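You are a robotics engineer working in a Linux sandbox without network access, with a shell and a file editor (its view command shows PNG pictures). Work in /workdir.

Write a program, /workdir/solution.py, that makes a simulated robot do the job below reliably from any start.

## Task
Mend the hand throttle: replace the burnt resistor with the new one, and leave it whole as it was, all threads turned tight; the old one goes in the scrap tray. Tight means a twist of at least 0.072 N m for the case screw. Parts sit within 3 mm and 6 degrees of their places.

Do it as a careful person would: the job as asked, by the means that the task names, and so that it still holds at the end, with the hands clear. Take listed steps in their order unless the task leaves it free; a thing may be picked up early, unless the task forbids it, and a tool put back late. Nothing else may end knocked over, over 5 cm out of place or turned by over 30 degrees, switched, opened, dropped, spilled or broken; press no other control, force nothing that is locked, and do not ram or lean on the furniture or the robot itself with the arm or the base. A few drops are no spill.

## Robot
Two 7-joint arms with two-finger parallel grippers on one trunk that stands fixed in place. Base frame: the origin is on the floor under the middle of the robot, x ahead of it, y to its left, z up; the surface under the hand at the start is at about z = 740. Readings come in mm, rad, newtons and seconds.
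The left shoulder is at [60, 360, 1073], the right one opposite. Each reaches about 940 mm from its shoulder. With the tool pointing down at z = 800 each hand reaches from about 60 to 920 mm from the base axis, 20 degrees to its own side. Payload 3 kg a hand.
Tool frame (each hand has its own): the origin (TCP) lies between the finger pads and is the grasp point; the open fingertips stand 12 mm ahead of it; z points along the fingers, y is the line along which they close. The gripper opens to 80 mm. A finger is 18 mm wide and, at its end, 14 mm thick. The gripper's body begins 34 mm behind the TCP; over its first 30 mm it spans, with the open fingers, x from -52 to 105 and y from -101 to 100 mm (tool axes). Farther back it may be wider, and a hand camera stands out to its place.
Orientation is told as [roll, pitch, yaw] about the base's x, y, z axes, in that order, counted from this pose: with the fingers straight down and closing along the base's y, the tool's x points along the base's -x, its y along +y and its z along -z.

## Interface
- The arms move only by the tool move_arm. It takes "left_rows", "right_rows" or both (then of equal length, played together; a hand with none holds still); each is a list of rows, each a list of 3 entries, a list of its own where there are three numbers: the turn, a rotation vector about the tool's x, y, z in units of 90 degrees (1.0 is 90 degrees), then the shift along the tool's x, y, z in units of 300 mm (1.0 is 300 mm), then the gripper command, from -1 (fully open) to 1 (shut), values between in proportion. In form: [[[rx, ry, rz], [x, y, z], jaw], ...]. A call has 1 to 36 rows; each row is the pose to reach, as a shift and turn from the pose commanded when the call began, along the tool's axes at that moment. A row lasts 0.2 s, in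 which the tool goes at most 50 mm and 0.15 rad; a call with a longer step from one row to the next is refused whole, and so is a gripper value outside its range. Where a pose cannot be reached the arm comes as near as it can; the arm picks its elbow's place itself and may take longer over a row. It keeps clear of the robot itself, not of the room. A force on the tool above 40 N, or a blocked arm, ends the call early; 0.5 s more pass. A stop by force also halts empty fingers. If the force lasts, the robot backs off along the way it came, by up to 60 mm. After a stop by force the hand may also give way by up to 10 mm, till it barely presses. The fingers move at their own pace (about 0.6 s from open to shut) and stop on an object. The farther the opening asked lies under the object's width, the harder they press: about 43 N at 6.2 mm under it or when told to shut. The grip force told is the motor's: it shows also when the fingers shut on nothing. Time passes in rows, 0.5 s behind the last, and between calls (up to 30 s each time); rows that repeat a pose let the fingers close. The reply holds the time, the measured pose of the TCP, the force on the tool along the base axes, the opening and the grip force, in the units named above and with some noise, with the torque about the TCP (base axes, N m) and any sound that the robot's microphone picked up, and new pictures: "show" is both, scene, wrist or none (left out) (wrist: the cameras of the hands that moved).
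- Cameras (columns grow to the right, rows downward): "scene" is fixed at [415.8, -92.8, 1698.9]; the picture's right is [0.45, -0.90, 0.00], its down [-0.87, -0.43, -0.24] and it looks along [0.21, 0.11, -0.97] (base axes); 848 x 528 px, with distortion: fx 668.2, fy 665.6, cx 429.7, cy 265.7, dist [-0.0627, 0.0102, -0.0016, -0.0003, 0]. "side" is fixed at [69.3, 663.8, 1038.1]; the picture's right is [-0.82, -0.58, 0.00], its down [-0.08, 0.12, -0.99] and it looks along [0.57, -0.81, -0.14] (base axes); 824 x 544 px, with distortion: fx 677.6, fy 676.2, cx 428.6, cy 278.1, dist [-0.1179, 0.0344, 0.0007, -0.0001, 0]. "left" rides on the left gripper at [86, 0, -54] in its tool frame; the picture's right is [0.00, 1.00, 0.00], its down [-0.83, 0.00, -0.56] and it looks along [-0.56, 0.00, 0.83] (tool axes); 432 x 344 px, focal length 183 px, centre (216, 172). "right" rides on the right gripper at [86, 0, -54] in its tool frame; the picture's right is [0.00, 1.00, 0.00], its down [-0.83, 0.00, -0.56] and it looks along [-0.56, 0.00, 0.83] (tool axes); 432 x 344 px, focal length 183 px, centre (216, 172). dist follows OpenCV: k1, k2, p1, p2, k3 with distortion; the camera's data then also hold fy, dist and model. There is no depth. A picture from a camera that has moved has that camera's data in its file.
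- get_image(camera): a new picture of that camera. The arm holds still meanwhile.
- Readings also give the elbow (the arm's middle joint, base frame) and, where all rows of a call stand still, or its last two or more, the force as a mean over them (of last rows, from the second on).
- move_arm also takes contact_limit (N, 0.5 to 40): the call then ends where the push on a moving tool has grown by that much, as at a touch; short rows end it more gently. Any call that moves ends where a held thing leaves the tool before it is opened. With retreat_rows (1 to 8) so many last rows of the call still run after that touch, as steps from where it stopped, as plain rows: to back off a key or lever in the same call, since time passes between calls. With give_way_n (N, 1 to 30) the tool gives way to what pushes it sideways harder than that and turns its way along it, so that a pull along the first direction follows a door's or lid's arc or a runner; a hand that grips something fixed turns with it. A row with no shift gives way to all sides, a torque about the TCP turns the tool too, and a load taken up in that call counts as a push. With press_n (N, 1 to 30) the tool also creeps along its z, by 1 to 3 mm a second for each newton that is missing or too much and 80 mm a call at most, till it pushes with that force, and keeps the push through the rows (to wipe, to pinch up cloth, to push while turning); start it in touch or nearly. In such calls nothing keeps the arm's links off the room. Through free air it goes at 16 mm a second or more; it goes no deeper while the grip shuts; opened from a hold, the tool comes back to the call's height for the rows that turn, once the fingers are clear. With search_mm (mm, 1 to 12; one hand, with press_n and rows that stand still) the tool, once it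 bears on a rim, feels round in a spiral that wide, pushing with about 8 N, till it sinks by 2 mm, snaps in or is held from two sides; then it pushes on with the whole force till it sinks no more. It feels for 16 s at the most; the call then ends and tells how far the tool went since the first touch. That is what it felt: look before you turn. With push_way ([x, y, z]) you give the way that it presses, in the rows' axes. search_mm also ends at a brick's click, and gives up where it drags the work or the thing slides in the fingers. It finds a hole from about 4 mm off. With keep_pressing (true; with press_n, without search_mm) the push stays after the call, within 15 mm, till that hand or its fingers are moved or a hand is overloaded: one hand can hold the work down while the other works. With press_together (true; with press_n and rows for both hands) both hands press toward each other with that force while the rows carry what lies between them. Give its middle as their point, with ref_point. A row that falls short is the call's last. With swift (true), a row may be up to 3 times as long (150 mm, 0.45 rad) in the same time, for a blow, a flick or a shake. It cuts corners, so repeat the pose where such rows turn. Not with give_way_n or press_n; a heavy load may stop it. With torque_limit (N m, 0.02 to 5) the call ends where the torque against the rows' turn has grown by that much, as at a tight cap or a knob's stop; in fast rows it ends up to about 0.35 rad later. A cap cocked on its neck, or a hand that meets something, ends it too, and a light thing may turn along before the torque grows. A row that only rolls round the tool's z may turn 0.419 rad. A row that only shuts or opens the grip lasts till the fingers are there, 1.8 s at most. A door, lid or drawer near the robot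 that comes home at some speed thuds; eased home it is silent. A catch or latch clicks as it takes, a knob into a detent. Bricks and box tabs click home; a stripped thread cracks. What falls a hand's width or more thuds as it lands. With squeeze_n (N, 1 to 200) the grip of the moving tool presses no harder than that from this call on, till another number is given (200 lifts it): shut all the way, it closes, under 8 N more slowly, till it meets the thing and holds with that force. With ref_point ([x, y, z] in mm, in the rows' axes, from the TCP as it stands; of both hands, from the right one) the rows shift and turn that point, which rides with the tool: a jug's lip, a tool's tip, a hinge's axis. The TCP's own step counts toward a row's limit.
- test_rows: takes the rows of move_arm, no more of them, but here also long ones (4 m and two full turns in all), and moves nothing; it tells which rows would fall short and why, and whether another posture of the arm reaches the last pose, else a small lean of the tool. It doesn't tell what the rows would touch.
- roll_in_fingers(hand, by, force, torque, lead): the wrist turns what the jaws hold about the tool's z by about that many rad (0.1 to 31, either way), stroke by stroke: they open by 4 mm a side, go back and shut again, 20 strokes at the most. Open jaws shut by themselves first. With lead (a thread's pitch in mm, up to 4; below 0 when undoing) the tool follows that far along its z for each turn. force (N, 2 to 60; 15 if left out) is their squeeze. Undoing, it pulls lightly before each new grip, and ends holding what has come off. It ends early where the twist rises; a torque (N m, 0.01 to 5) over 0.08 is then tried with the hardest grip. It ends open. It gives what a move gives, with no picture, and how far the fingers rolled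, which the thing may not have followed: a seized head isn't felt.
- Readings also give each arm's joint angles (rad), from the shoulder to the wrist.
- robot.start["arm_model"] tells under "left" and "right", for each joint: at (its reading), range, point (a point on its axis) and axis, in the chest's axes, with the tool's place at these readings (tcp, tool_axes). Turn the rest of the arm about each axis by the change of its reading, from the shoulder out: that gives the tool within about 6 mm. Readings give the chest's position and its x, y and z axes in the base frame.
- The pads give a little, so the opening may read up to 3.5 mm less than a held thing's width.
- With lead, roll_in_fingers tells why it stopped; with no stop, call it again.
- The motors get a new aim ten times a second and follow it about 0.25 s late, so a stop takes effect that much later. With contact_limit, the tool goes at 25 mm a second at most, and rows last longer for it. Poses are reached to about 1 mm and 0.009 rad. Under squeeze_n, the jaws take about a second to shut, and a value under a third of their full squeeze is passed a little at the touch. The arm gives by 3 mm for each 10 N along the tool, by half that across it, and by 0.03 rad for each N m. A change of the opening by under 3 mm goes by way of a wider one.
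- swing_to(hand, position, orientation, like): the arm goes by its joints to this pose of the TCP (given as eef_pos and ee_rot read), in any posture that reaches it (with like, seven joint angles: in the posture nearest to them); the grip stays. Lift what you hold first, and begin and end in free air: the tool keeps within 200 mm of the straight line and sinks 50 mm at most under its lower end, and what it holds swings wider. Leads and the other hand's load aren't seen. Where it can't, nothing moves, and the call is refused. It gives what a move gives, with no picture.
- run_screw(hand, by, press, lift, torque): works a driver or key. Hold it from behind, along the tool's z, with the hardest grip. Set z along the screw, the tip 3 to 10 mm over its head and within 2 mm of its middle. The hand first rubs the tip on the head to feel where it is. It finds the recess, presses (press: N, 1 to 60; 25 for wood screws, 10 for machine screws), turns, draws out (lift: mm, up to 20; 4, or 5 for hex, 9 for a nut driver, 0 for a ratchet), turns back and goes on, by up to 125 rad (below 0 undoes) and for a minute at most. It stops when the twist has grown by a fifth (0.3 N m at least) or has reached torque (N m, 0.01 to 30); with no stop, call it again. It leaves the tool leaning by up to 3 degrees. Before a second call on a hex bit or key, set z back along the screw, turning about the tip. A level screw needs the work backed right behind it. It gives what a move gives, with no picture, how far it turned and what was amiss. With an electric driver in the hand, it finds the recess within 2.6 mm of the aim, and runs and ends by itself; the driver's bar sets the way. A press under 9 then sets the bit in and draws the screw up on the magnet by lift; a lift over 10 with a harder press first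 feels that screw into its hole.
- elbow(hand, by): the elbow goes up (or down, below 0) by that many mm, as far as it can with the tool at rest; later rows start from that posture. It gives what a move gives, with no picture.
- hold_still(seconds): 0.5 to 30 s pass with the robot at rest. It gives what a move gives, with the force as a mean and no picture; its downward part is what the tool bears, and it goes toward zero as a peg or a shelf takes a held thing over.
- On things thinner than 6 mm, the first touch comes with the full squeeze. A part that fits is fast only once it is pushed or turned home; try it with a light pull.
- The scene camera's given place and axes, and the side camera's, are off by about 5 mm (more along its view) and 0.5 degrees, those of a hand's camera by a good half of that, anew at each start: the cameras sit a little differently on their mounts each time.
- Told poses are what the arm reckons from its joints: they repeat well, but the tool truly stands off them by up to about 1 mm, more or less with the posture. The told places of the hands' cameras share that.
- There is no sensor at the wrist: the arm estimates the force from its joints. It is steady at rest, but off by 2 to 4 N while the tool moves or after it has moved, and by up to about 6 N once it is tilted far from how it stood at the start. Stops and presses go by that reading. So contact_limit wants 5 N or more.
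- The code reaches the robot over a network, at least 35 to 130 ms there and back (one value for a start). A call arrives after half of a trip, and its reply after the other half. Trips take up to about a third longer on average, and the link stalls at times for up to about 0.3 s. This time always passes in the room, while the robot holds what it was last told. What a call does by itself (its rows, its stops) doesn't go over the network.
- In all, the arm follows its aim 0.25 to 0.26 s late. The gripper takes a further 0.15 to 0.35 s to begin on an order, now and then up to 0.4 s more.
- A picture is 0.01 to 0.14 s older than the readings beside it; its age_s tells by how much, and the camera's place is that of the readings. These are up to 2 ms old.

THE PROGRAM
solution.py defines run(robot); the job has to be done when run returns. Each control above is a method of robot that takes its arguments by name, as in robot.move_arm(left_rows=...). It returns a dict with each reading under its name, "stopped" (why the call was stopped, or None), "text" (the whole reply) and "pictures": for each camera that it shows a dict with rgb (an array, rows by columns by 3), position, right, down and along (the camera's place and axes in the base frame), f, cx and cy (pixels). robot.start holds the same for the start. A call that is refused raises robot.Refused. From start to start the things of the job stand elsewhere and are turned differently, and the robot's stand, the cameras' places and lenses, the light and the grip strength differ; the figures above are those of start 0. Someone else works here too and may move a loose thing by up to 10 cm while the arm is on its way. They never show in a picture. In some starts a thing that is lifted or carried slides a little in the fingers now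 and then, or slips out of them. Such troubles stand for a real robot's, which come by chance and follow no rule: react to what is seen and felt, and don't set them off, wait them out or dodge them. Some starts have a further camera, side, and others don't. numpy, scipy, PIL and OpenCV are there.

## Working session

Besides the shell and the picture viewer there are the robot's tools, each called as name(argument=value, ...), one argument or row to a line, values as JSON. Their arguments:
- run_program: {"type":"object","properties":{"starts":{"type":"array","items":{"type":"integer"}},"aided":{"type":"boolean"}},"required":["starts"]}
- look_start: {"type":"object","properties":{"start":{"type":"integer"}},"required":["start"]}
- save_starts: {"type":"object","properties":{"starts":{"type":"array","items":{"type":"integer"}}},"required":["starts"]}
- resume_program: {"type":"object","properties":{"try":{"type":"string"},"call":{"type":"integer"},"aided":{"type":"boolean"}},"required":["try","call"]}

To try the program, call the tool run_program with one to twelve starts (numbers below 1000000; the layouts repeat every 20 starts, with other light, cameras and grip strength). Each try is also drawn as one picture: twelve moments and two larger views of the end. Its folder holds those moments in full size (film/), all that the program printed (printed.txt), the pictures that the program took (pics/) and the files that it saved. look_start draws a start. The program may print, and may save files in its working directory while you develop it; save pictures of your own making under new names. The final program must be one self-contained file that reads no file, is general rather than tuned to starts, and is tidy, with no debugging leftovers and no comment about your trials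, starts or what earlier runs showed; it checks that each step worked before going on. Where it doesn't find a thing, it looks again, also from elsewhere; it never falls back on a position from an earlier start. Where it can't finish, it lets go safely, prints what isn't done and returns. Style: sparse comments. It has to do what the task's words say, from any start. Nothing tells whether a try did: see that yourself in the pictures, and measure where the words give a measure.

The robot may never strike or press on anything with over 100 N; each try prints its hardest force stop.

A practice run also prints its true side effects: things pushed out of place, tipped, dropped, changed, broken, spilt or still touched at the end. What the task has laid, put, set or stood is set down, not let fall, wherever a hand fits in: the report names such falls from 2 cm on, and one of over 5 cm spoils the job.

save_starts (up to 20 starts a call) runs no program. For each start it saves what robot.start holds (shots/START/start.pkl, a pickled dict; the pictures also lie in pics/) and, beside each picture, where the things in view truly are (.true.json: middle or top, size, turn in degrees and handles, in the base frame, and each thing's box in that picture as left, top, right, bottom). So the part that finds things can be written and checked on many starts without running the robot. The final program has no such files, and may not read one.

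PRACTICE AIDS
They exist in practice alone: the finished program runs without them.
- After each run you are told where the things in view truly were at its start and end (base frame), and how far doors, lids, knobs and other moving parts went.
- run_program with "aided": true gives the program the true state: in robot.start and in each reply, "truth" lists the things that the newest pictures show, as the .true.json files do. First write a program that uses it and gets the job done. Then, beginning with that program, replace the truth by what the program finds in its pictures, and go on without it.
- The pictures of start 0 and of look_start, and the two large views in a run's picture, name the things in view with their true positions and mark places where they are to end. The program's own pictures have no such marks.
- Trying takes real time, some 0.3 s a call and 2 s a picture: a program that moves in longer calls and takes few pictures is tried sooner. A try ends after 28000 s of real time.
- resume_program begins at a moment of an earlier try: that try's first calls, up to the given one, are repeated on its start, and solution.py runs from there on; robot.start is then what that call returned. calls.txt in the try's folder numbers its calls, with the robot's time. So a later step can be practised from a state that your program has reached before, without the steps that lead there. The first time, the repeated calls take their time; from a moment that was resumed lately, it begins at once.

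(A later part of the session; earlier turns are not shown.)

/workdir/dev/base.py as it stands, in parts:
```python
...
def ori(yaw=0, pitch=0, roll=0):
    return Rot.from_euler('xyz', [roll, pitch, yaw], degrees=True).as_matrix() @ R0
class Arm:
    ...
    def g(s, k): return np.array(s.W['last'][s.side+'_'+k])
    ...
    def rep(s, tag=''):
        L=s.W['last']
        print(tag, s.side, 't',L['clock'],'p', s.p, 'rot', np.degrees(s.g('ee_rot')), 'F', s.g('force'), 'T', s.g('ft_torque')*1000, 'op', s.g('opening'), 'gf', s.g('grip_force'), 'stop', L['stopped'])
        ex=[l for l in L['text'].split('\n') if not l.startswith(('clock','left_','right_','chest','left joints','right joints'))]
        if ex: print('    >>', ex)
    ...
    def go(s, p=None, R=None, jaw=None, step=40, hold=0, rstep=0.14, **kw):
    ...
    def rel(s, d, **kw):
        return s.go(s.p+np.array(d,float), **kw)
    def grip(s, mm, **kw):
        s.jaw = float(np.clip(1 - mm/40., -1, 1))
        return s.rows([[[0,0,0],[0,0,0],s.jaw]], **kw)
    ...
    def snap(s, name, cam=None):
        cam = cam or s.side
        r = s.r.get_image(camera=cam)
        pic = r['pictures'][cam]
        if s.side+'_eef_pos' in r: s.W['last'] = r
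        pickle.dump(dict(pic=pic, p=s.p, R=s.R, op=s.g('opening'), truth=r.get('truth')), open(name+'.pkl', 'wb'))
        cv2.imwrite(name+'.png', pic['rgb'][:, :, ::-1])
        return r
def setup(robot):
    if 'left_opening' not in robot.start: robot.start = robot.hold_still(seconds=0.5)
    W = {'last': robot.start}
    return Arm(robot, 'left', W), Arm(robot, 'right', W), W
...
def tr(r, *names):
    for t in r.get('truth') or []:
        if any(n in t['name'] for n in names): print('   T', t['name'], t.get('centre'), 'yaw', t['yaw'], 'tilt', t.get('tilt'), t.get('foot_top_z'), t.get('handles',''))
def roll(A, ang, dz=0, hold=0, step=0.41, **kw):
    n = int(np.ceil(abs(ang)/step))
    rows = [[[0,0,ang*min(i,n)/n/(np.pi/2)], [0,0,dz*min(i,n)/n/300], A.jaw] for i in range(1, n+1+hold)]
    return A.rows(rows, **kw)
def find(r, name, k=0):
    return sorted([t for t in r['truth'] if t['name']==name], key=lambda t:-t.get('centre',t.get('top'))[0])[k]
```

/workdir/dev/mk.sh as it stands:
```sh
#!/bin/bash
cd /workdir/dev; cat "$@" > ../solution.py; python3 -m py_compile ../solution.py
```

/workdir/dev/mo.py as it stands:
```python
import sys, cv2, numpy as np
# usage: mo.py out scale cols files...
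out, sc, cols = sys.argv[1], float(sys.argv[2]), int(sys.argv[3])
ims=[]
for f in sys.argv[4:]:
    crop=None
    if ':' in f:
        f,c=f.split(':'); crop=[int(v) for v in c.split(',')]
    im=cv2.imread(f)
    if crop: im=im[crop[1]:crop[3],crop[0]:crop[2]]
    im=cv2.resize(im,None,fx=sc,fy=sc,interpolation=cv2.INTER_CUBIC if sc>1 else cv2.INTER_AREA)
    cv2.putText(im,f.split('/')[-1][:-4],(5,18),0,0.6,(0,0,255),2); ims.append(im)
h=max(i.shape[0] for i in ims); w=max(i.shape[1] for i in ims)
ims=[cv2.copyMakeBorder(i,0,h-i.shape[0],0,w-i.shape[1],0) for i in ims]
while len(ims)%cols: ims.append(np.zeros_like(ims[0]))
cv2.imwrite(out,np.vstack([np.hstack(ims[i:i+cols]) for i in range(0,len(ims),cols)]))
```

```bash
cd /workdir/runs; ls; ls -la --time-style=full-iso 00[67]*/printed.txt;  cat 00[67]*/printed.txt | cut -c1-160
```

```text
002_start0
003_start0
004_start0
005_start0
006_start0
006_start12
-rw-r--r-- 1 agent agent 2070 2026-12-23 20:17:18.489309227 +0000 006_start0/printed.txt
-rw-r--r-- 1 agent agent 2101 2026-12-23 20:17:12.409309005 +0000 006_start12/printed.txt
 left t 5.7 p [577.3 110.7 787.9] rot [ 0.   -0.23 -0.29] F [1.7 0.2 0.1] T [-90. 100. -60.] op 20.2 gf 0.1 stop None
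free yaw -5.6 [np.float64(-0.02), np.float64(0.0), np.float64(0.01)] 20.2 0.0  []
free yaw -11.4 [np.float64(0.0), np.float64(0.02), np.float64(0.03)] 20.2 0.1  []
free yaw -5.9 [np.float64(0.02), np.float64(0.03), np.float64(0.04)] 20.2 0.0  []
free yaw -0.2 [np.float64(-0.02), np.float64(0.0), np.float64(-0.02)] 20.2 0.0  []
 left t 23.5 p [576.8 111.5 788.2] rot [ 0.11 -0.17 -0.23] F [0.9 1.5 1.3] T [-180.   70.   20.] op 7.6 gf 42.6 stop None
undone yaw 57.1 [np.float64(0.04), np.float64(0.05), np.float64(0.04)] 7.6 42.9 (-33.0, -89.0) []
t yaw 48.7 [np.float64(-0.03), np.float64(-0.05), np.float64(-0.05)] 7.6 42.8  []
t yaw 40.2 [np.float64(0.04), np.float64(0.04), np.float64(0.03)] 7.6 42.7 (-50.0, -89.0) []
t yaw 31.6 [np.float64(-0.04), np.float64(-0.04), np.float64(-0.02)] 7.6 42.8  []
t yaw 23.0 [np.float64(0.13), np.float64(0.15), np.float64(0.15)] 7.6 43.4 (-67.0, -90.0) []
t yaw 14.5 [np.float64(0.03), np.float64(0.04), np.float64(0.03)] 7.6 43.0  []
t yaw 5.9 [np.float64(0.08), np.float64(0.11), np.float64(0.09)] 7.6 42.4 (-84.0, -91.0) []
t yaw -2.5 [np.float64(-0.04), np.float64(-0.04), np.float64(-0.06)] 7.6 42.7  []
t yaw -11.2 [np.float64(0.02), np.float64(0.01), np.float64(0.03)] 7.6 42.7 (-100.0, -91.0) []
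t yaw -19.7 [np.float64(0.11), np.float64(0.1), np.float64(0.1)] 7.3 43.2  []
t yaw -28.4 [np.float64(0.03), np.float64(0.03), np.float64(0.04)] 7.3 43.4 (-104.0, -92.0) []
t yaw -37.3 [np.float64(-0.02), np.float64(-0.03), np.float64(-0.01)] 7.1 43.1  []
t yaw -45.7 [np.float64(0.06), np.float64(0.04), np.float64(0.04)] 7.4 42.7 (-106.0, -92.0) []
t yaw -54.3 [np.float64(0.12), np.float64(0.13), np.float64(0.14)] 7.4 42.8  []
t yaw -62.7 [np.float64(0.11), np.float64(0.1), np.float64(0.11)] 6.9 43.2 (-113.0, -92.0) []
t yaw -71.4 [np.float64(0.02), np.float64(-0.06), np.float64(-0.04)] 7.0 43.0  []
t yaw -79.9 [np.float64(-0.08), np.float64(-0.09), np.float64(-0.07)] 7.4 43.7 (-113.0, -92.0) []
 left t 6.2 p [626.7 110.8 788.3] rot [-0.11 -0.11  0.11] F [-1.1  0.3 -0.5] T [  80. -180.    0.] op 20.3 gf 0.2 stop None
free yaw -5.6 [np.float64(-0.2), np.float64(-0.17), np.float64(-0.2)] 20.3 0.0  []
free yaw -11.3 [np.float64(-0.16), np.float64(-0.17), np.float64(-0.14)] 20.3 0.1  []
free yaw -5.5 [np.float64(-0.24), np.float64(-0.21), np.float64(-0.16)] 20.3 0.0  []
free yaw 0.1 [np.float64(-0.08), np.float64(-0.06), np.float64(-0.08)] 20.3 0.0  []
 left t 23.0 p [627.  111.2 788. ] rot [-0.11 -0.11  0.11] F [ 0.4  0.3 -2.3] T [270. 100. -70.] op 7.6 gf 35.1 stop None
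undone yaw 57.2 [np.float64(-0.19), np.float64(-0.2), np.float64(-0.2)] 7.6 34.9 (-33.0, -89.0) []
t yaw 48.9 [np.float64(-0.05), np.float64(-0.03), np.float64(-0.02)] 7.6 34.9  []
t yaw 40.5 [np.float64(-0.19), np.float64(-0.17), np.float64(-0.16)] 7.6 34.6 (-50.0, -89.0) []
t yaw 32.0 [np.float64(-0.14), np.float64(-0.15), np.float64(-0.16)] 7.6 34.6  []
t yaw 23.1 [np.float64(-0.1), np.float64(-0.08), np.float64(-0.08)] 7.6 34.5 (-67.0, -90.0) []
t yaw 14.5 [np.float64(-0.12), np.float64(-0.1), np.float64(-0.11)] 7.6 35.1  []
t yaw 6.2 [np.float64(0.1), np.float64(0.09), np.float64(0.09)] 7.6 35.1 (-84.0, -91.0) []
t yaw -2.5 [np.float64(-0.03), np.float64(-0.04), np.float64(-0.05)] 7.6 35.0  []
t yaw -11.4 [np.float64(0.01), np.float64(0.0), np.float64(-0.02)] 7.6 34.8 (-97.0, -91.0) []
t yaw -19.8 [np.float64(-0.1), np.float64(-0.12), np.float64(-0.13)] 7.4 34.9  []
t yaw -28.2 [np.float64(-0.02), np.float64(-0.05), np.float64(-0.04)] 7.2 34.8 (-99.0, -91.0) []
t yaw -36.9 [np.float64(0.18), np.float64(0.19), np.float64(0.18)] 7.4 35.1  []
t yaw -45.5 [np.float64(-0.25), np.float64(-0.25), np.float64(-0.24)] 7.4 35.1 (-104.0, -92.0) []
t yaw -54.0 [np.float64(-0.07), np.float64(-0.08), np.float64(-0.09)] 7.0 35.1  []
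t yaw -62.7 [np.float64(-0.34), np.float64(-0.35), np.float64(-0.36)] 7.2 35.1 (-107.0, -92.0) []
t yaw -71.2 [np.float64(-0.08), np.float64(-0.15), np.float64(-0.16)] 7.6 35.1  []
t yaw -79.7 [np.float64(0.13), np.float64(0.11), np.float64(0.1)] 7.4 34.8 (-107.0, -92.0) []
```

```bash
cd /workdir/dev; cat > tools.py <<'E'
import pickle, numpy as np, cv2
from scipy.spatial.transform import Rotation as Rot
np.set_printoptions(precision=2, suppress=True, linewidth=160)
def load(f): return pickle.load(open(f,'rb'))
def cam(pic, cal=None):
    C=np.array([pic['right'],pic['down'],pic['along']]).T; p=np.array(pic['position'],float)
    u,_,vt=np.linalg.svd(C); C=u@vt
    if cal is not None:
        p=p+C@cal[:3]; C=C@Rot.from_rotvec(cal[3:6]).as_matrix()
    return p,C
def proj(pic,P,cal=None):
    p,C=cam(pic,cal); q=(np.asarray(P,float)-p)@C
    x,y=q[...,0]/q[...,2],q[...,1]/q[...,2]
    if pic.get('dist') is not None:
        k1,k2,p1,p2,k3=pic['dist']; r=x*x+y*y; s=1+k1*r+k2*r*r+k3*r**3
        x,y=x*s+2*p1*x*y+p2*(r+2*x*x), y*s+p1*(r+2*y*y)+2*p2*x*y
    return np.stack([pic['cx']+pic['f']*x,pic['cy']+pic.get('fy',pic['f'])*y],-1)
def rect(pic,x0,x1,y0,y1,z,s=6,cal=None,grid=10):
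    # image right = +y, down = +x
    X,Y=np.meshgrid(np.arange(x0,x1,1/s),np.arange(y0,y1,1/s),indexing='ij')
    uv=proj(pic,np.stack([X,Y,np.full_like(X,z)],-1),cal).astype(np.float32)
    im=cv2.remap(np.ascontiguousarray(pic['rgb'][:,:,::-1]),uv[...,0],uv[...,1],cv2.INTER_CUBIC)
    if grid:
        for x in range(int(np.ceil(x0/grid))*grid,int(x1),grid):
            cv2.putText(im,str(x),(0,int((x-x0)*s)+4),0,0.4,(0,255,255),1)
            for y in range(int(np.ceil(y0/grid))*grid,int(y1),grid): cv2.circle(im,(int(round((y-y0)*s)),int(round((x-x0)*s))),1,(255,0,255),-1)
        for y in range(int(np.ceil(y0/grid))*grid,int(y1),grid): cv2.putText(im,str(y),(int((y-y0)*s)-10,12),0,0.4,(0,255,255),1)
    return im
E
python3 - <<'E'
from tools import *
a=[rect(load(f'../runs/002_start0/{n}.pkl')['pic'],460,645,5,135,775,5) for n in ('a3','a1','a4')]
cv2.imwrite('../z.png',np.hstack(a))
E
```

```text
(no output)
```

View /workdir/z.png

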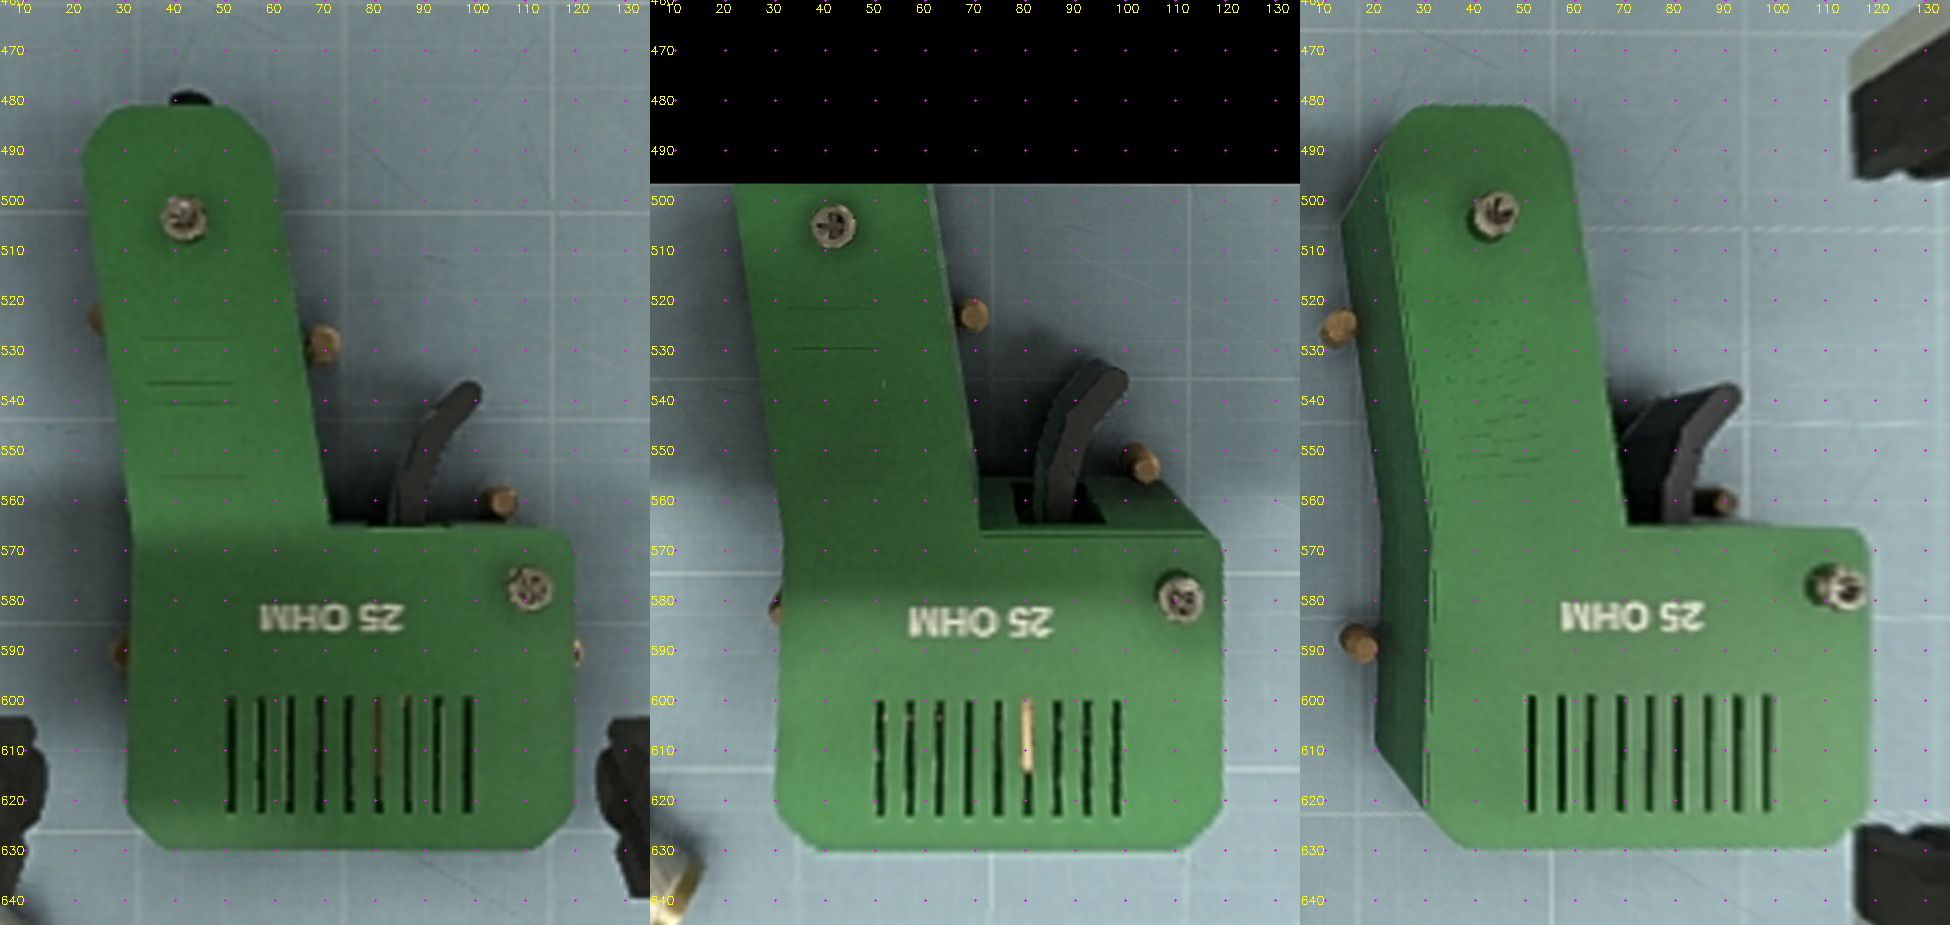

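```bash
cd /workdir/dev; cat >> base.py <<'E'
def q7room(A, margin=0.15):
    q=A.g('joint angles')[6]; lo,hi=-3.648+margin,2.077-margin
    return (q-hi, q-lo) if A.side=='left' else (lo-q, hi-q)
def stroke(A, ang, lead=0.7, open_mm=15, back=True):
    n=int(np.ceil(abs(ang)/0.415)); dz=lead*ang/2/np.pi; op=1-open_mm/40
    row=lambda a,z,j:[[0,0,a/(np.pi/2)],[0,0,z/300],j]
    rows=[row(0,0,1)]+[row(ang*i/n,dz*i/n,1) for i in range(1,n+1)]+[row(ang,dz,1),row(ang,dz,op)]
    if back: rows+=[row(ang*(n-i)/n,dz,op) for i in range(1,n+1)]
    A.jaw=op
    return A.rows(rows)
E
cat > e6.py <<'E'
def run(robot):
    L, R, W = setup(robot)
    R.go([480,-250,985], ori(0))
    for k in range(2):
        s=np.array(find(robot.get_image(camera='scene'),'case screw',k)['centre']); x,y=s[:2]
        L.go([x,y,830], ori(-100), jaw=0.6)
        roll(L,q7room(L)[1]); L.rep(); print(L.g('joint angles'))
        L.go([x,y,788.3], hold=1);L.go([x,y,788.3], hold=1); L.rep()
        for i in range(10):
            stroke(L,-5.2); L.rep(); 
            r=robot.get_image(camera='left') if k==0 or i==9 else None
            if r: tr(r,'case screw','throttle case')
        L.snap(f'f{k}')
        L.rel([0,0,40]); L.snap(f'g{k}')
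        L.go(R=ori(-100))
    L.go([537,47,820], ori(6.5), jaw=1-50/40); L.rep()
    L.go([537,47,778], ori(6.5), hold=1); L.rep(); tr(L.snap('h0'),'screw','throttle c')
    L.grip(0); L.rep()
    L.rel([0,0,5],step=1,hold=1); L.rep(); tr(L.snap('h1'),'case screw','throttle c')
    L.rel([0,0,40],step=5,hold=1); L.rep(); tr(L.snap('h2'),'case screw','throttle c')
E
./mk.sh base.py e6.py
```

```text
(no output)
```

run_program(
  starts=[0],
  aided=true,
)

```text
start 0: the program ran to its end; ended at 183 s after 58 calls; force stops 0; side effects: grip lid is still touched; picture: runs/007_start0/film.png
truly, at the start (base frame, mm): new resistor middle [652.0, -21.0, 752.0], turned -127.0 degrees; wiper trigger middle [575.0, 91.0, 760.0], turned -90.0 degrees; throttle cover middle [555.0, 70.0, 767.0], turned -90.0 degrees; case screw middle [577.0, 111.0, 771.0], turned -90.0 degrees; case screw middle [503.0, 42.0, 771.0], turned -90.0 degrees; burnt resistor middle [611.0, 75.0, 760.0], turned -90.0 degrees; scrap tray inside top [596.0, -167.0, 750.0], turned -37.0 degrees; stubby screwdriver middle [559.0, 371.0, 794.0], turned 76.0 degrees; scrap tray middle [596.0, -167.0, 757.0], turned -37.0 degrees; throttle work board middle [540.0, 75.0, 760.0], turned -90.0 degrees; throttle case middle [549.0, 70.0, 757.0], turned -90.0 degrees
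truly, at the end (base frame, mm): new resistor middle [652.0, -21.0, 753.0], turned -127.0 degrees; wiper trigger middle [576.0, 89.0, 760.0], turned -89.0 degrees; throttle cover middle [555.0, 70.0, 811.0], turned -91.0 degrees; case screw middle [578.0, 110.0, 815.0], turned 56.0 degrees; case screw middle [503.0, 42.0, 815.0], turned 31.0 degrees; burnt resistor middle [612.0, 73.0, 760.0], turned -91.0 degrees; scrap tray inside top [596.0, -167.0, 750.0], turned -36.0 degrees; throttle case middle [549.0, 70.0, 757.0], turned -91.0 degrees; throttle work board middle [540.0, 75.0, 760.0], turned -90.0 degrees; scrap tray middle [596.0, -167.0, 757.0], turned -36.0 degrees; stubby screwdriver middle [558.0, 371.0, 794.0], turned 60.0 degrees; throttle leaflet middle [887.0, -9.0, 873.0], turned -85.0 degrees
ot [  0.17   0.11 112.41] F [ 0.  -0.2  0.6] T [ 50.  40. 130.] op 14.6 gf 0.1 stop None
 left t 137.0 p [503.2  40.3 792.6] rot [  0.    0.4 112.7] F [ 1.4 -0.3  0.5] T [-90. 160.  50.] op 15.3 gf 0.0 stop None
 left t 144.3 p [503.5  40.7 793. ] rot [  0.17   0.23 112.53] F [ 0.8 -1.   0. ] T [90. 20.  0.] op 15.4 gf 0.1 stop None
 left t 151.6 p [503.9  40.7 793.4] rot [  0.17   0.23 112.59] F [2.6 0.4 0.7] T [-110.  170.   30.] op 14.6 gf 0.0 stop None
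 left t 158.6 p [502.7  39.4 794.1] rot [  0.     0.11 112.41] F [-0.7  0.3 -0.3] T [-110. -200.  -20.] op 15.3 gf 0.1 stop None
 left t 166.0 p [503.2  39.9 795. ] rot [  0.11   0.11 112.3 ] F [ 0.9 -0.1 -0.8] T [-80. -30. -90.] op 15.3 gf 0.1 stop None
   T case screw [576.0, 111.0, 776.0] yaw 40.0 tilt 0 [768.0, 784.0] 
   T case screw [503.0, 40.0, 776.0] yaw 25.0 tilt 0 [768.0, 784.0] 
   T throttle case [549.0, 70.0, 757.0] yaw -89.0 tilt 0 [746.0, 769.0] 
 left t 175.1 p [537.   46.8 819.8] rot [-0.11 -0.29  6.7 ] F [0.7 0.2 0.3] T [-70.  30. 110.] op 50.3 gf 0.0 stop None
 left t 176.3 p [537.8  47.1 778.8] rot [-0.11  0.11  6.07] F [1.6 1.  0.9] T [-270.   60. -110.] op 50.3 gf 0.0 stop None
   T throttle cover [555.0, 70.0, 767.0] yaw -89.0 tilt 0 [759.0, 775.0] 
   T case screw [576.0, 111.0, 776.0] yaw 40.0 tilt 0 [768.0, 784.0] 
   T case screw [503.0, 40.0, 776.0] yaw 25.0 tilt 0 [768.0, 784.0] 
   T throttle case [549.0, 70.0, 757.0] yaw -89.0 tilt 0 [746.0, 769.0] 
   T stubby screwdriver [558.0, 371.0, 794.0] yaw 60.0 tilt 87 [745.0, 843.0] [[557.0, 369.0, 820.0]]
 left t 178.2 p [537.7  47.1 778.8] rot [-0.11  0.11  6.07] F [0.8 0.  0.4] T [-50. -20. -70.] op 38.6 gf 43.1 stop None
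 left t 180.0 p [537.3  47.  783.4] rot [-0.11  0.11  6.07] F [ 1.5 -0.5 -0.8] T [-10. 150. -70.] op 38.6 gf 42.6 stop None
   T throttle cover [555.0, 70.0, 772.0] yaw -91.0 tilt 0 [764.0, 780.0] 
   T case screw [578.0, 110.0, 776.0] yaw 56.0 tilt 0 [768.0, 784.0] 
   T case screw [503.0, 42.0, 776.0] yaw 31.0 tilt 0 [768.0, 784.0] 
   T throttle case [549.0, 70.0, 757.0] yaw -91.0 tilt 0 [746.0, 769.0] 
 left t 182.5 p [537.   47.2 823.2] rot [-0.11  0.11  6.07] F [ 2.4  0.2 -0.1] T [-70. 230. -70.] op 38.6 gf 43.0 stop None
   T throttle cover [555.0, 70.0, 811.0] yaw -91.0 tilt 0 [803.0, 820.0] 
   T case screw [578.0, 110.0, 815.0] yaw 56.0 tilt 0 [807.0, 823.0] 
   T case screw [503.0, 42.0, 815.0] yaw 31.0 tilt 0 [807.0, 823.0] 
   T throttle case [549.0, 70.0, 757.0] yaw -91.0 tilt 0 [746.0, 769.0]
```

```bash
cd /workdir/runs/007_start0;  grep -v "503.0\|502.0\|504.0" printed.txt | head -36 | cut -c1-130; tail -3 calls.txt; python3 ../../dev/mo.py /workdir/z.png 1.5 3 f0.png g0.png g1.png h0.png h1.png h2.png
```

```text
 left t 6.6 p [576.9 111.3 830.1] rot [  0.    -0.11 124.5 ] F [ 0.6 -0.3 -0.5] T [-150.   60.   40.] op 16.2 gf 0.1 stop None
[-0.28  0.61  0.72  2.09 -0.65  0.67 -3.23]
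 left t 8.8 p [576.8 110.6 788. ] rot [  0.    -0.11 125.02] F [1.3 0.2 0.8] T [-90. 130. 100.] op 16.2 gf 0.1 stop None
 left t 16.2 p [577.  110.8 788.4] rot [ -0.11  -0.11 124.39] F [ 1.3 -0.9  0. ] T [ 40. 130.  80.] op 15.4 gf 0.1 stop None
   T case screw [577.0, 111.0, 771.0] yaw -150.0 tilt 0 [763.0, 779.0] 
   T throttle case [550.0, 70.0, 757.0] yaw -89.0 tilt 0 [746.0, 769.0] 
 left t 23.6 p [577.3 111.  789.3] rot [  0.     0.11 124.5 ] F [ 1.6  0.9 -0.3] T [-140.  180.  110.] op 14.6 gf 0.1 stop None
   T case screw [577.0, 111.0, 772.0] yaw 149.0 tilt 0 [764.0, 780.0] 
   T throttle case [550.0, 70.0, 757.0] yaw -89.0 tilt 0 [746.0, 769.0] 
 left t 31.0 p [577.4 110.6 790.4] rot [  0.    -0.11 124.5 ] F [0.9 0.9 1. ] T [-100.  100.  -50.] op 15.3 gf 0.0 stop None
   T case screw [577.0, 111.0, 773.0] yaw 89.0 tilt 0 [765.0, 781.0] 
   T throttle case [550.0, 70.0, 757.0] yaw -89.0 tilt 0 [746.0, 769.0] 
 left t 38.5 p [576.9 109.7 791.1] rot [ -0.11  -0.11 124.39] F [ 0.2  0.9 -0.7] T [-100.   70.  -20.] op 15.5 gf 0.0 stop None
   T case screw [577.0, 112.0, 773.0] yaw 29.0 tilt 0 [765.0, 781.0] 
   T throttle case [550.0, 71.0, 757.0] yaw -89.0 tilt 0 [746.0, 769.0] 
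 left t 45.8 p [577.4 110.6 791.9] rot [  0.11  -0.11 124.27] F [0.8 0.3 0. ] T [-230.  -40.  100.] op 15.3 gf 0.1 stop None
   T case screw [578.0, 112.0, 774.0] yaw -33.0 tilt 0 [766.0, 782.0] 
   T throttle case [550.0, 71.0, 757.0] yaw -90.0 tilt 0 [746.0, 769.0] 
 left t 53.1 p [577.6 111.  792.2] rot [  0.     0.11 124.62] F [1.8 0.4 0.3] T [-140.  240.   30.] op 15.3 gf 0.0 stop None
   T case screw [578.0, 112.0, 775.0] yaw -93.0 tilt 0 [767.0, 783.0] 
   T throttle case [550.0, 72.0, 757.0] yaw -90.0 tilt 0 [746.0, 769.0] 
 left t 60.6 p [577.7 110.9 793.1] rot [  0.06   0.   124.79] F [2.  0.5 0.3] T [-140.  210.  -50.] op 14.8 gf 0.1 stop None
   T case screw [577.0, 111.0, 775.0] yaw -154.0 tilt 0 [767.0, 783.0] 
   T throttle case [549.0, 71.0, 757.0] yaw -90.0 tilt 0 [746.0, 769.0] 
 left t 67.9 p [577.4 110.7 793.5] rot [  0.     0.11 124.62] F [2.  1.2 0.7] T [-210.  240.   50.] op 15.3 gf 0.0 stop None
   T case screw [577.0, 111.0, 776.0] yaw 140.0 tilt 0 [768.0, 784.0] 
   T throttle case [550.0, 71.0, 757.0] yaw -90.0 tilt 0 [746.0, 769.0] 
 left t 75.3 p [576.8 110.9 794.1] rot [ -0.29   0.   124.22] F [1.4 1.3 0.4] T [-290.   40.   90.] op 15.3 gf 0.0 stop None
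   T case screw [577.0, 111.0, 776.0] yaw 88.0 tilt 0 [768.0, 784.0] 
   T throttle case [549.0, 70.0, 757.0] yaw -90.0 tilt 0 [746.0, 769.0] 
 left t 82.6 p [576.8 110.7 794.7] rot [ -0.11  -0.11 124.62] F [ 1.8  0.4 -0.4] T [-220.  220.   80.] op 15.3 gf 0.0 stop None
   T case screw [577.0, 110.0, 776.0] yaw 36.0 tilt 0 [768.0, 784.0] 
   T throttle case [549.0, 70.0, 757.0] yaw -90.0 tilt 0 [746.0, 769.0] 
 left t 91.2 p [503.4  41.2 830.4] rot [  0.     0.11 112.41] F [ 1.4  0.  -0.9] T [ 0. 40. 30.] op 15.3 gf 0.0 stop None
[-0.19  0.57  0.78  2.19 -0.69  0.64 -3.23]
 left t 93.4 p [502.6  40.4 788.7] rot [  0.     0.11 112.93] F [0.5 0.2 0.1] T [-40. -10. -20.] op 15.3 gf 0.1 stop None
56 180.1 s get_image
57 182.5 s move_arm
58 182.6 s get_image
```

View /workdir/z.png

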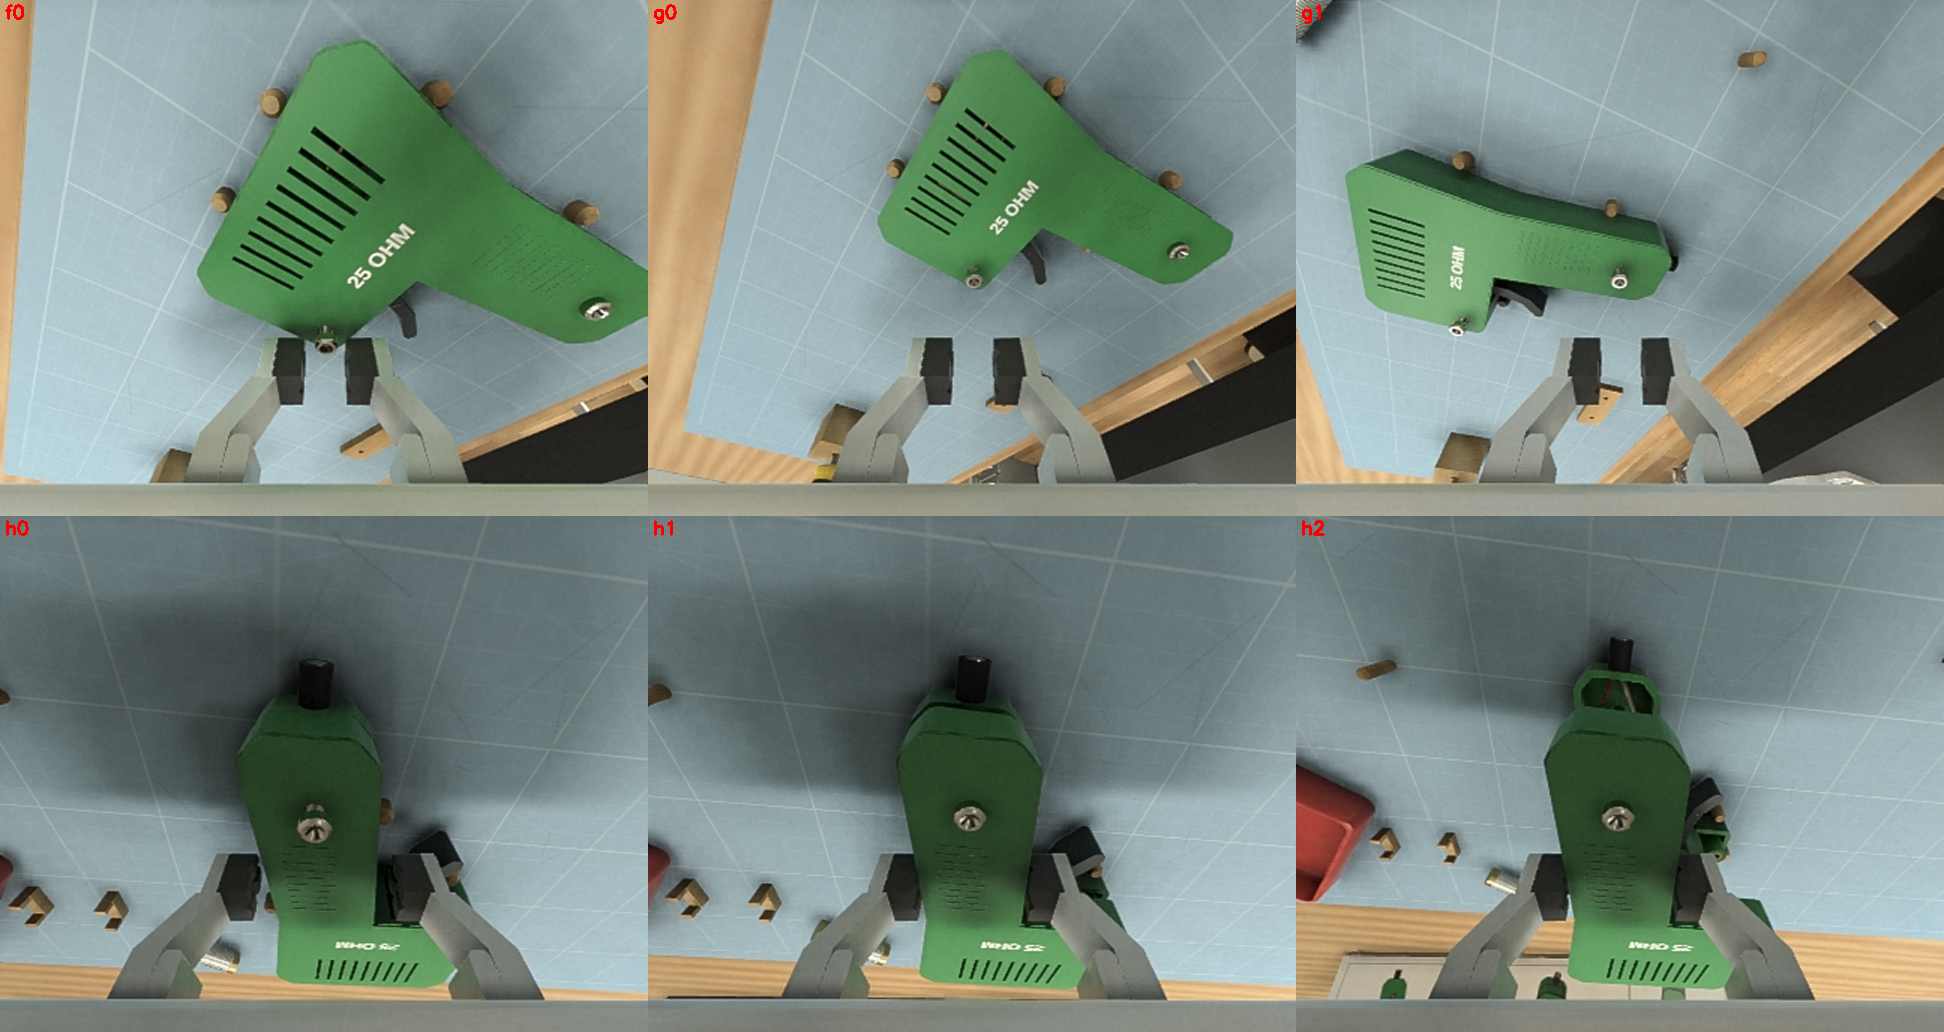

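```bash
cd /workdir/dev; cat > e7.py <<'E'
def run(robot):
    L, R, W = setup(robot)
    L.rel([0,170,0],hold=1); L.rep()
    L.rel([0,0,-52],step=20); L.rep()
    L.rel([0,0,-15],step=2,contact_limit=5); L.rep(); tr(L.snap('i0'),'case screw','throttle c')
    L.grip(55); L.rep(); tr(L.snap('i1'),'case screw','throttle c')
    L.rel([0,0,60], jaw=-1); L.snap('i2')
    L.go([650,80,800], ori(0,34), hold=1); L.rep(); tr(L.snap('j0'),'trig','burnt','throttle case')
    L.go([600,70,800], ori(0,34), hold=1); L.rep(); L.snap('j1')
    L.go([590,85,800], ori(0,0), hold=1); L.rep(); L.snap('j2')
    L.go([590,85,800], ori(90,0), hold=1); L.rep(); L.snap('j3')
    L.go([590,85,800], ori(0,0));
    L.go([590,85,800], ori(-90,0), hold=1); L.rep(); L.snap('j4')
    L.go([590,85,800], ori(-180,0), hold=1); L.rep(); L.snap('j5')
    L.go([590,85,850], ori(-90,0));
    L.go([590,75,850], ori(0,0), hold=1); L.rep(); L.snap('j6')
E
./mk.sh base.py e7.py
```

```text
(no output)
```

resume_program(
  try="runs/007_start0",
  call=57,
  aided=true,
)

```text
start 0: the program ran to its end; ended at 214 s after 24 calls; force stops 0; side effects: none; picture: runs/008_start0/film.png
truly, at the start (base frame, mm): new resistor middle [652.0, -21.0, 752.0], turned -127.0 degrees; wiper trigger middle [575.0, 91.0, 760.0], turned -90.0 degrees; throttle cover middle [555.0, 70.0, 767.0], turned -90.0 degrees; case screw middle [577.0, 111.0, 771.0], turned -90.0 degrees; case screw middle [503.0, 42.0, 771.0], turned -90.0 degrees; burnt resistor middle [611.0, 75.0, 760.0], turned -90.0 degrees; scrap tray inside top [596.0, -167.0, 750.0], turned -37.0 degrees; stubby screwdriver middle [559.0, 371.0, 794.0], turned 76.0 degrees; scrap tray middle [596.0, -167.0, 757.0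], turned -37.0 degrees; throttle work board middle [540.0, 75.0, 760.0], turned -90.0 degrees; throttle case middle [549.0, 70.0, 757.0], turned -90.0 degrees
truly, at the end (base frame, mm): new resistor middle [652.0, -21.0, 753.0], turned -127.0 degrees; wiper trigger middle [576.0, 89.0, 760.0], turned -89.0 degrees; throttle cover middle [556.0, 240.0, 754.0], turned -92.0 degrees; case screw middle [579.0, 280.0, 758.0], turned 56.0 degrees; case screw middle [503.0, 213.0, 758.0], turned 31.0 degrees; burnt resistor middle [612.0, 73.0, 760.0], turned -91.0 degrees; scrap tray inside top [596.0, -167.0, 750.0], turned -36.0 degrees; throttle case middle [549.0, 70.0, 757.0], turned -91.0 degrees; throttle work board middle [540.0, 75.0, 760.0], turned -90.0 degrees; scrap tray middle [596.0, -167.0, 757.0], turned -36.0 degrees; stubby screwdriver middle [558.0, 371.0, 794.0], turned 60.0 degrees; throttle leaflet middle [887.0, -9.0, 873.0], turned -85.0 degrees
 left t 184.4 p [537.5 217.2 823.4] rot [-0.11  0.11  6.13] F [ 1.2  0.8 -0.2] T [-190.  140.   10.] op 38.6 gf 43.2 stop None
 left t 185.7 p [537.8 216.7 771.3] rot [-0.11  0.11  6.13] F [-0.5 -1.4 -1.5] T [140.  20.  70.] op 38.6 gf 42.4 stop None
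 left t 187.4 p [537.7 216.9 765.7] rot [-0.11  0.    6.13] F [ 0.5 -0.4  0.9] T [-20. 160. -10.] op 38.6 gf 43.0 stop stopped in row 6 (left hand): the force on the tool changed by as much as was asked; the commanded pose now lies on the row's line, as far along as the tool got
    >> ["stopped in row 6 (left hand): the force on the tool changed by as much as was asked; the commanded pose now lies on the row's line, as far along as the tool got"]
   T throttle cover [556.0, 240.0, 754.0] yaw -91.0 tilt 0 [746.0, 762.0] 
   T case screw [579.0, 279.0, 758.0] yaw 56.0 tilt 0 [750.0, 766.0] 
   T case screw [503.0, 212.0, 758.0] yaw 31.0 tilt 0 [750.0, 766.0] 
   T throttle case [549.0, 70.0, 757.0] yaw -91.0 tilt 0 [746.0, 769.0] 
 left t 188.7 p [537.7 216.9 765.6] rot [-0.11  0.    6.13] F [ 0.4 -0.2  0.8] T [  0. 180.   0.] op 54.6 gf 0.1 stop None
   T throttle cover [556.0, 240.0, 754.0] yaw -92.0 tilt 0 [746.0, 762.0] 
   T case screw [579.0, 280.0, 758.0] yaw 56.0 tilt 0 [750.0, 766.0] 
   T case screw [503.0, 213.0, 758.0] yaw 31.0 tilt 0 [750.0, 766.0] 
   T throttle case [549.0, 70.0, 757.0] yaw -91.0 tilt 0 [746.0, 769.0] 
 left t 191.8 p [649.6  79.6 799.7] rot [ 0.   34.21 -0.17] F [ 0.7  0.8 -0.1] T [-280.    0.   70.] op 79.7 gf 0.0 stop None
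   T wiper trigger [576.0, 89.0, 760.0] yaw -89.0 tilt 2 [748.0, 773.0] 
   T burnt resistor [612.0, 73.0, 760.0] yaw -91.0 tilt 0 [753.0, 766.0] 
   T throttle case [549.0, 70.0, 757.0] yaw -91.0 tilt 0 [746.0, 769.0] 
 left t 193.1 p [600.5  70.1 800.6] rot [ 0.11 33.92  0.29] F [-0.3  0.2 -0.1] T [-160.  -50.  -50.] op 79.7 gf 0.1 stop None
 left t 195.0 p [590.3  85.  800.1] rot [-0.29  0.   -0.11] F [ 0.4 -0.6  1.1] T [  0. -30.  10.] op 79.7 gf 0.0 stop None
 left t 198.3 p [590.   85.2 799.8] rot [ 0.06 -0.11 90.3 ] F [ 1.2  0.  -0.4] T [-90. 150.  70.] op 79.7 gf 0.0 stop None
 left t 204.7 p [590.4  85.2 800.4] rot [  0.    -0.4  -90.01] F [1.4 0.4 0.4] T [-250.  160.   20.] op 79.7 gf 0.1 stop None
 left t 207.9 p [590.   84.7 799.9] rot [  -0.23    0.23 -179.91] F [ 1.8 -0.3 -0.2] T [-10.  50.   0.] op 79.7 gf 0.1 stop None
 left t 214.3 p [590.1  75.2 850. ] rot [ 0.17  0.   -0.4 ] F [ 0.8  0.1 -0.1] T [-20. 100.   0.] op 79.7 gf 0.1 stop None
```

```bash
cd /workdir/runs/008_start0;  head -14 printed.txt | cut -c1-130; cat calls.txt | tail -22; python3 ../../dev/mo.py /workdir/z.png 2.2 2 j0.png j2.png j3.png j4.png
```

```text
 left t 184.4 p [537.5 217.2 823.4] rot [-0.11  0.11  6.13] F [ 1.2  0.8 -0.2] T [-190.  140.   10.] op 38.6 gf 43.2 stop None
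 left t 185.7 p [537.8 216.7 771.3] rot [-0.11  0.11  6.13] F [-0.5 -1.4 -1.5] T [140.  20.  70.] op 38.6 gf 42.4 stop None
 left t 187.4 p [537.7 216.9 765.7] rot [-0.11  0.    6.13] F [ 0.5 -0.4  0.9] T [-20. 160. -10.] op 38.6 gf 43.0 stop stopped in 
    >> ["stopped in row 6 (left hand): the force on the tool changed by as much as was asked; the commanded pose now lies on the r
   T throttle cover [556.0, 240.0, 754.0] yaw -91.0 tilt 0 [746.0, 762.0] 
   T case screw [579.0, 279.0, 758.0] yaw 56.0 tilt 0 [750.0, 766.0] 
   T case screw [503.0, 212.0, 758.0] yaw 31.0 tilt 0 [750.0, 766.0] 
   T throttle case [549.0, 70.0, 757.0] yaw -91.0 tilt 0 [746.0, 769.0] 
 left t 188.7 p [537.7 216.9 765.6] rot [-0.11  0.    6.13] F [ 0.4 -0.2  0.8] T [  0. 180.   0.] op 54.6 gf 0.1 stop None
   T throttle cover [556.0, 240.0, 754.0] yaw -92.0 tilt 0 [746.0, 762.0] 
   T case screw [579.0, 280.0, 758.0] yaw 56.0 tilt 0 [750.0, 766.0] 
   T case screw [503.0, 213.0, 758.0] yaw 31.0 tilt 0 [750.0, 766.0] 
   T throttle case [549.0, 70.0, 757.0] yaw -91.0 tilt 0 [746.0, 769.0] 
 left t 191.8 p [649.6  79.6 799.7] rot [ 0.   34.21 -0.17] F [ 0.7  0.8 -0.1] T [-280.    0.   70.] op 79.7 gf 0.0 stop None
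60 187.4 s move_arm
61 187.5 s get_image
62 188.7 s move_arm
63 188.8 s get_image
64 189.8 s move_arm
65 189.9 s get_image
66 191.8 s move_arm
67 191.9 s get_image
68 193.1 s move_arm
69 193.2 s get_image
70 195.0 s move_arm
71 195.1 s get_image
72 198.3 s move_arm
73 198.4 s get_image
74 201.4 s move_arm
75 204.7 s move_arm
76 204.7 s get_image
77 207.9 s move_arm
78 208.0 s get_image
79 211.1 s move_arm
80 214.3 s move_arm
81 214.3 s get_image
```

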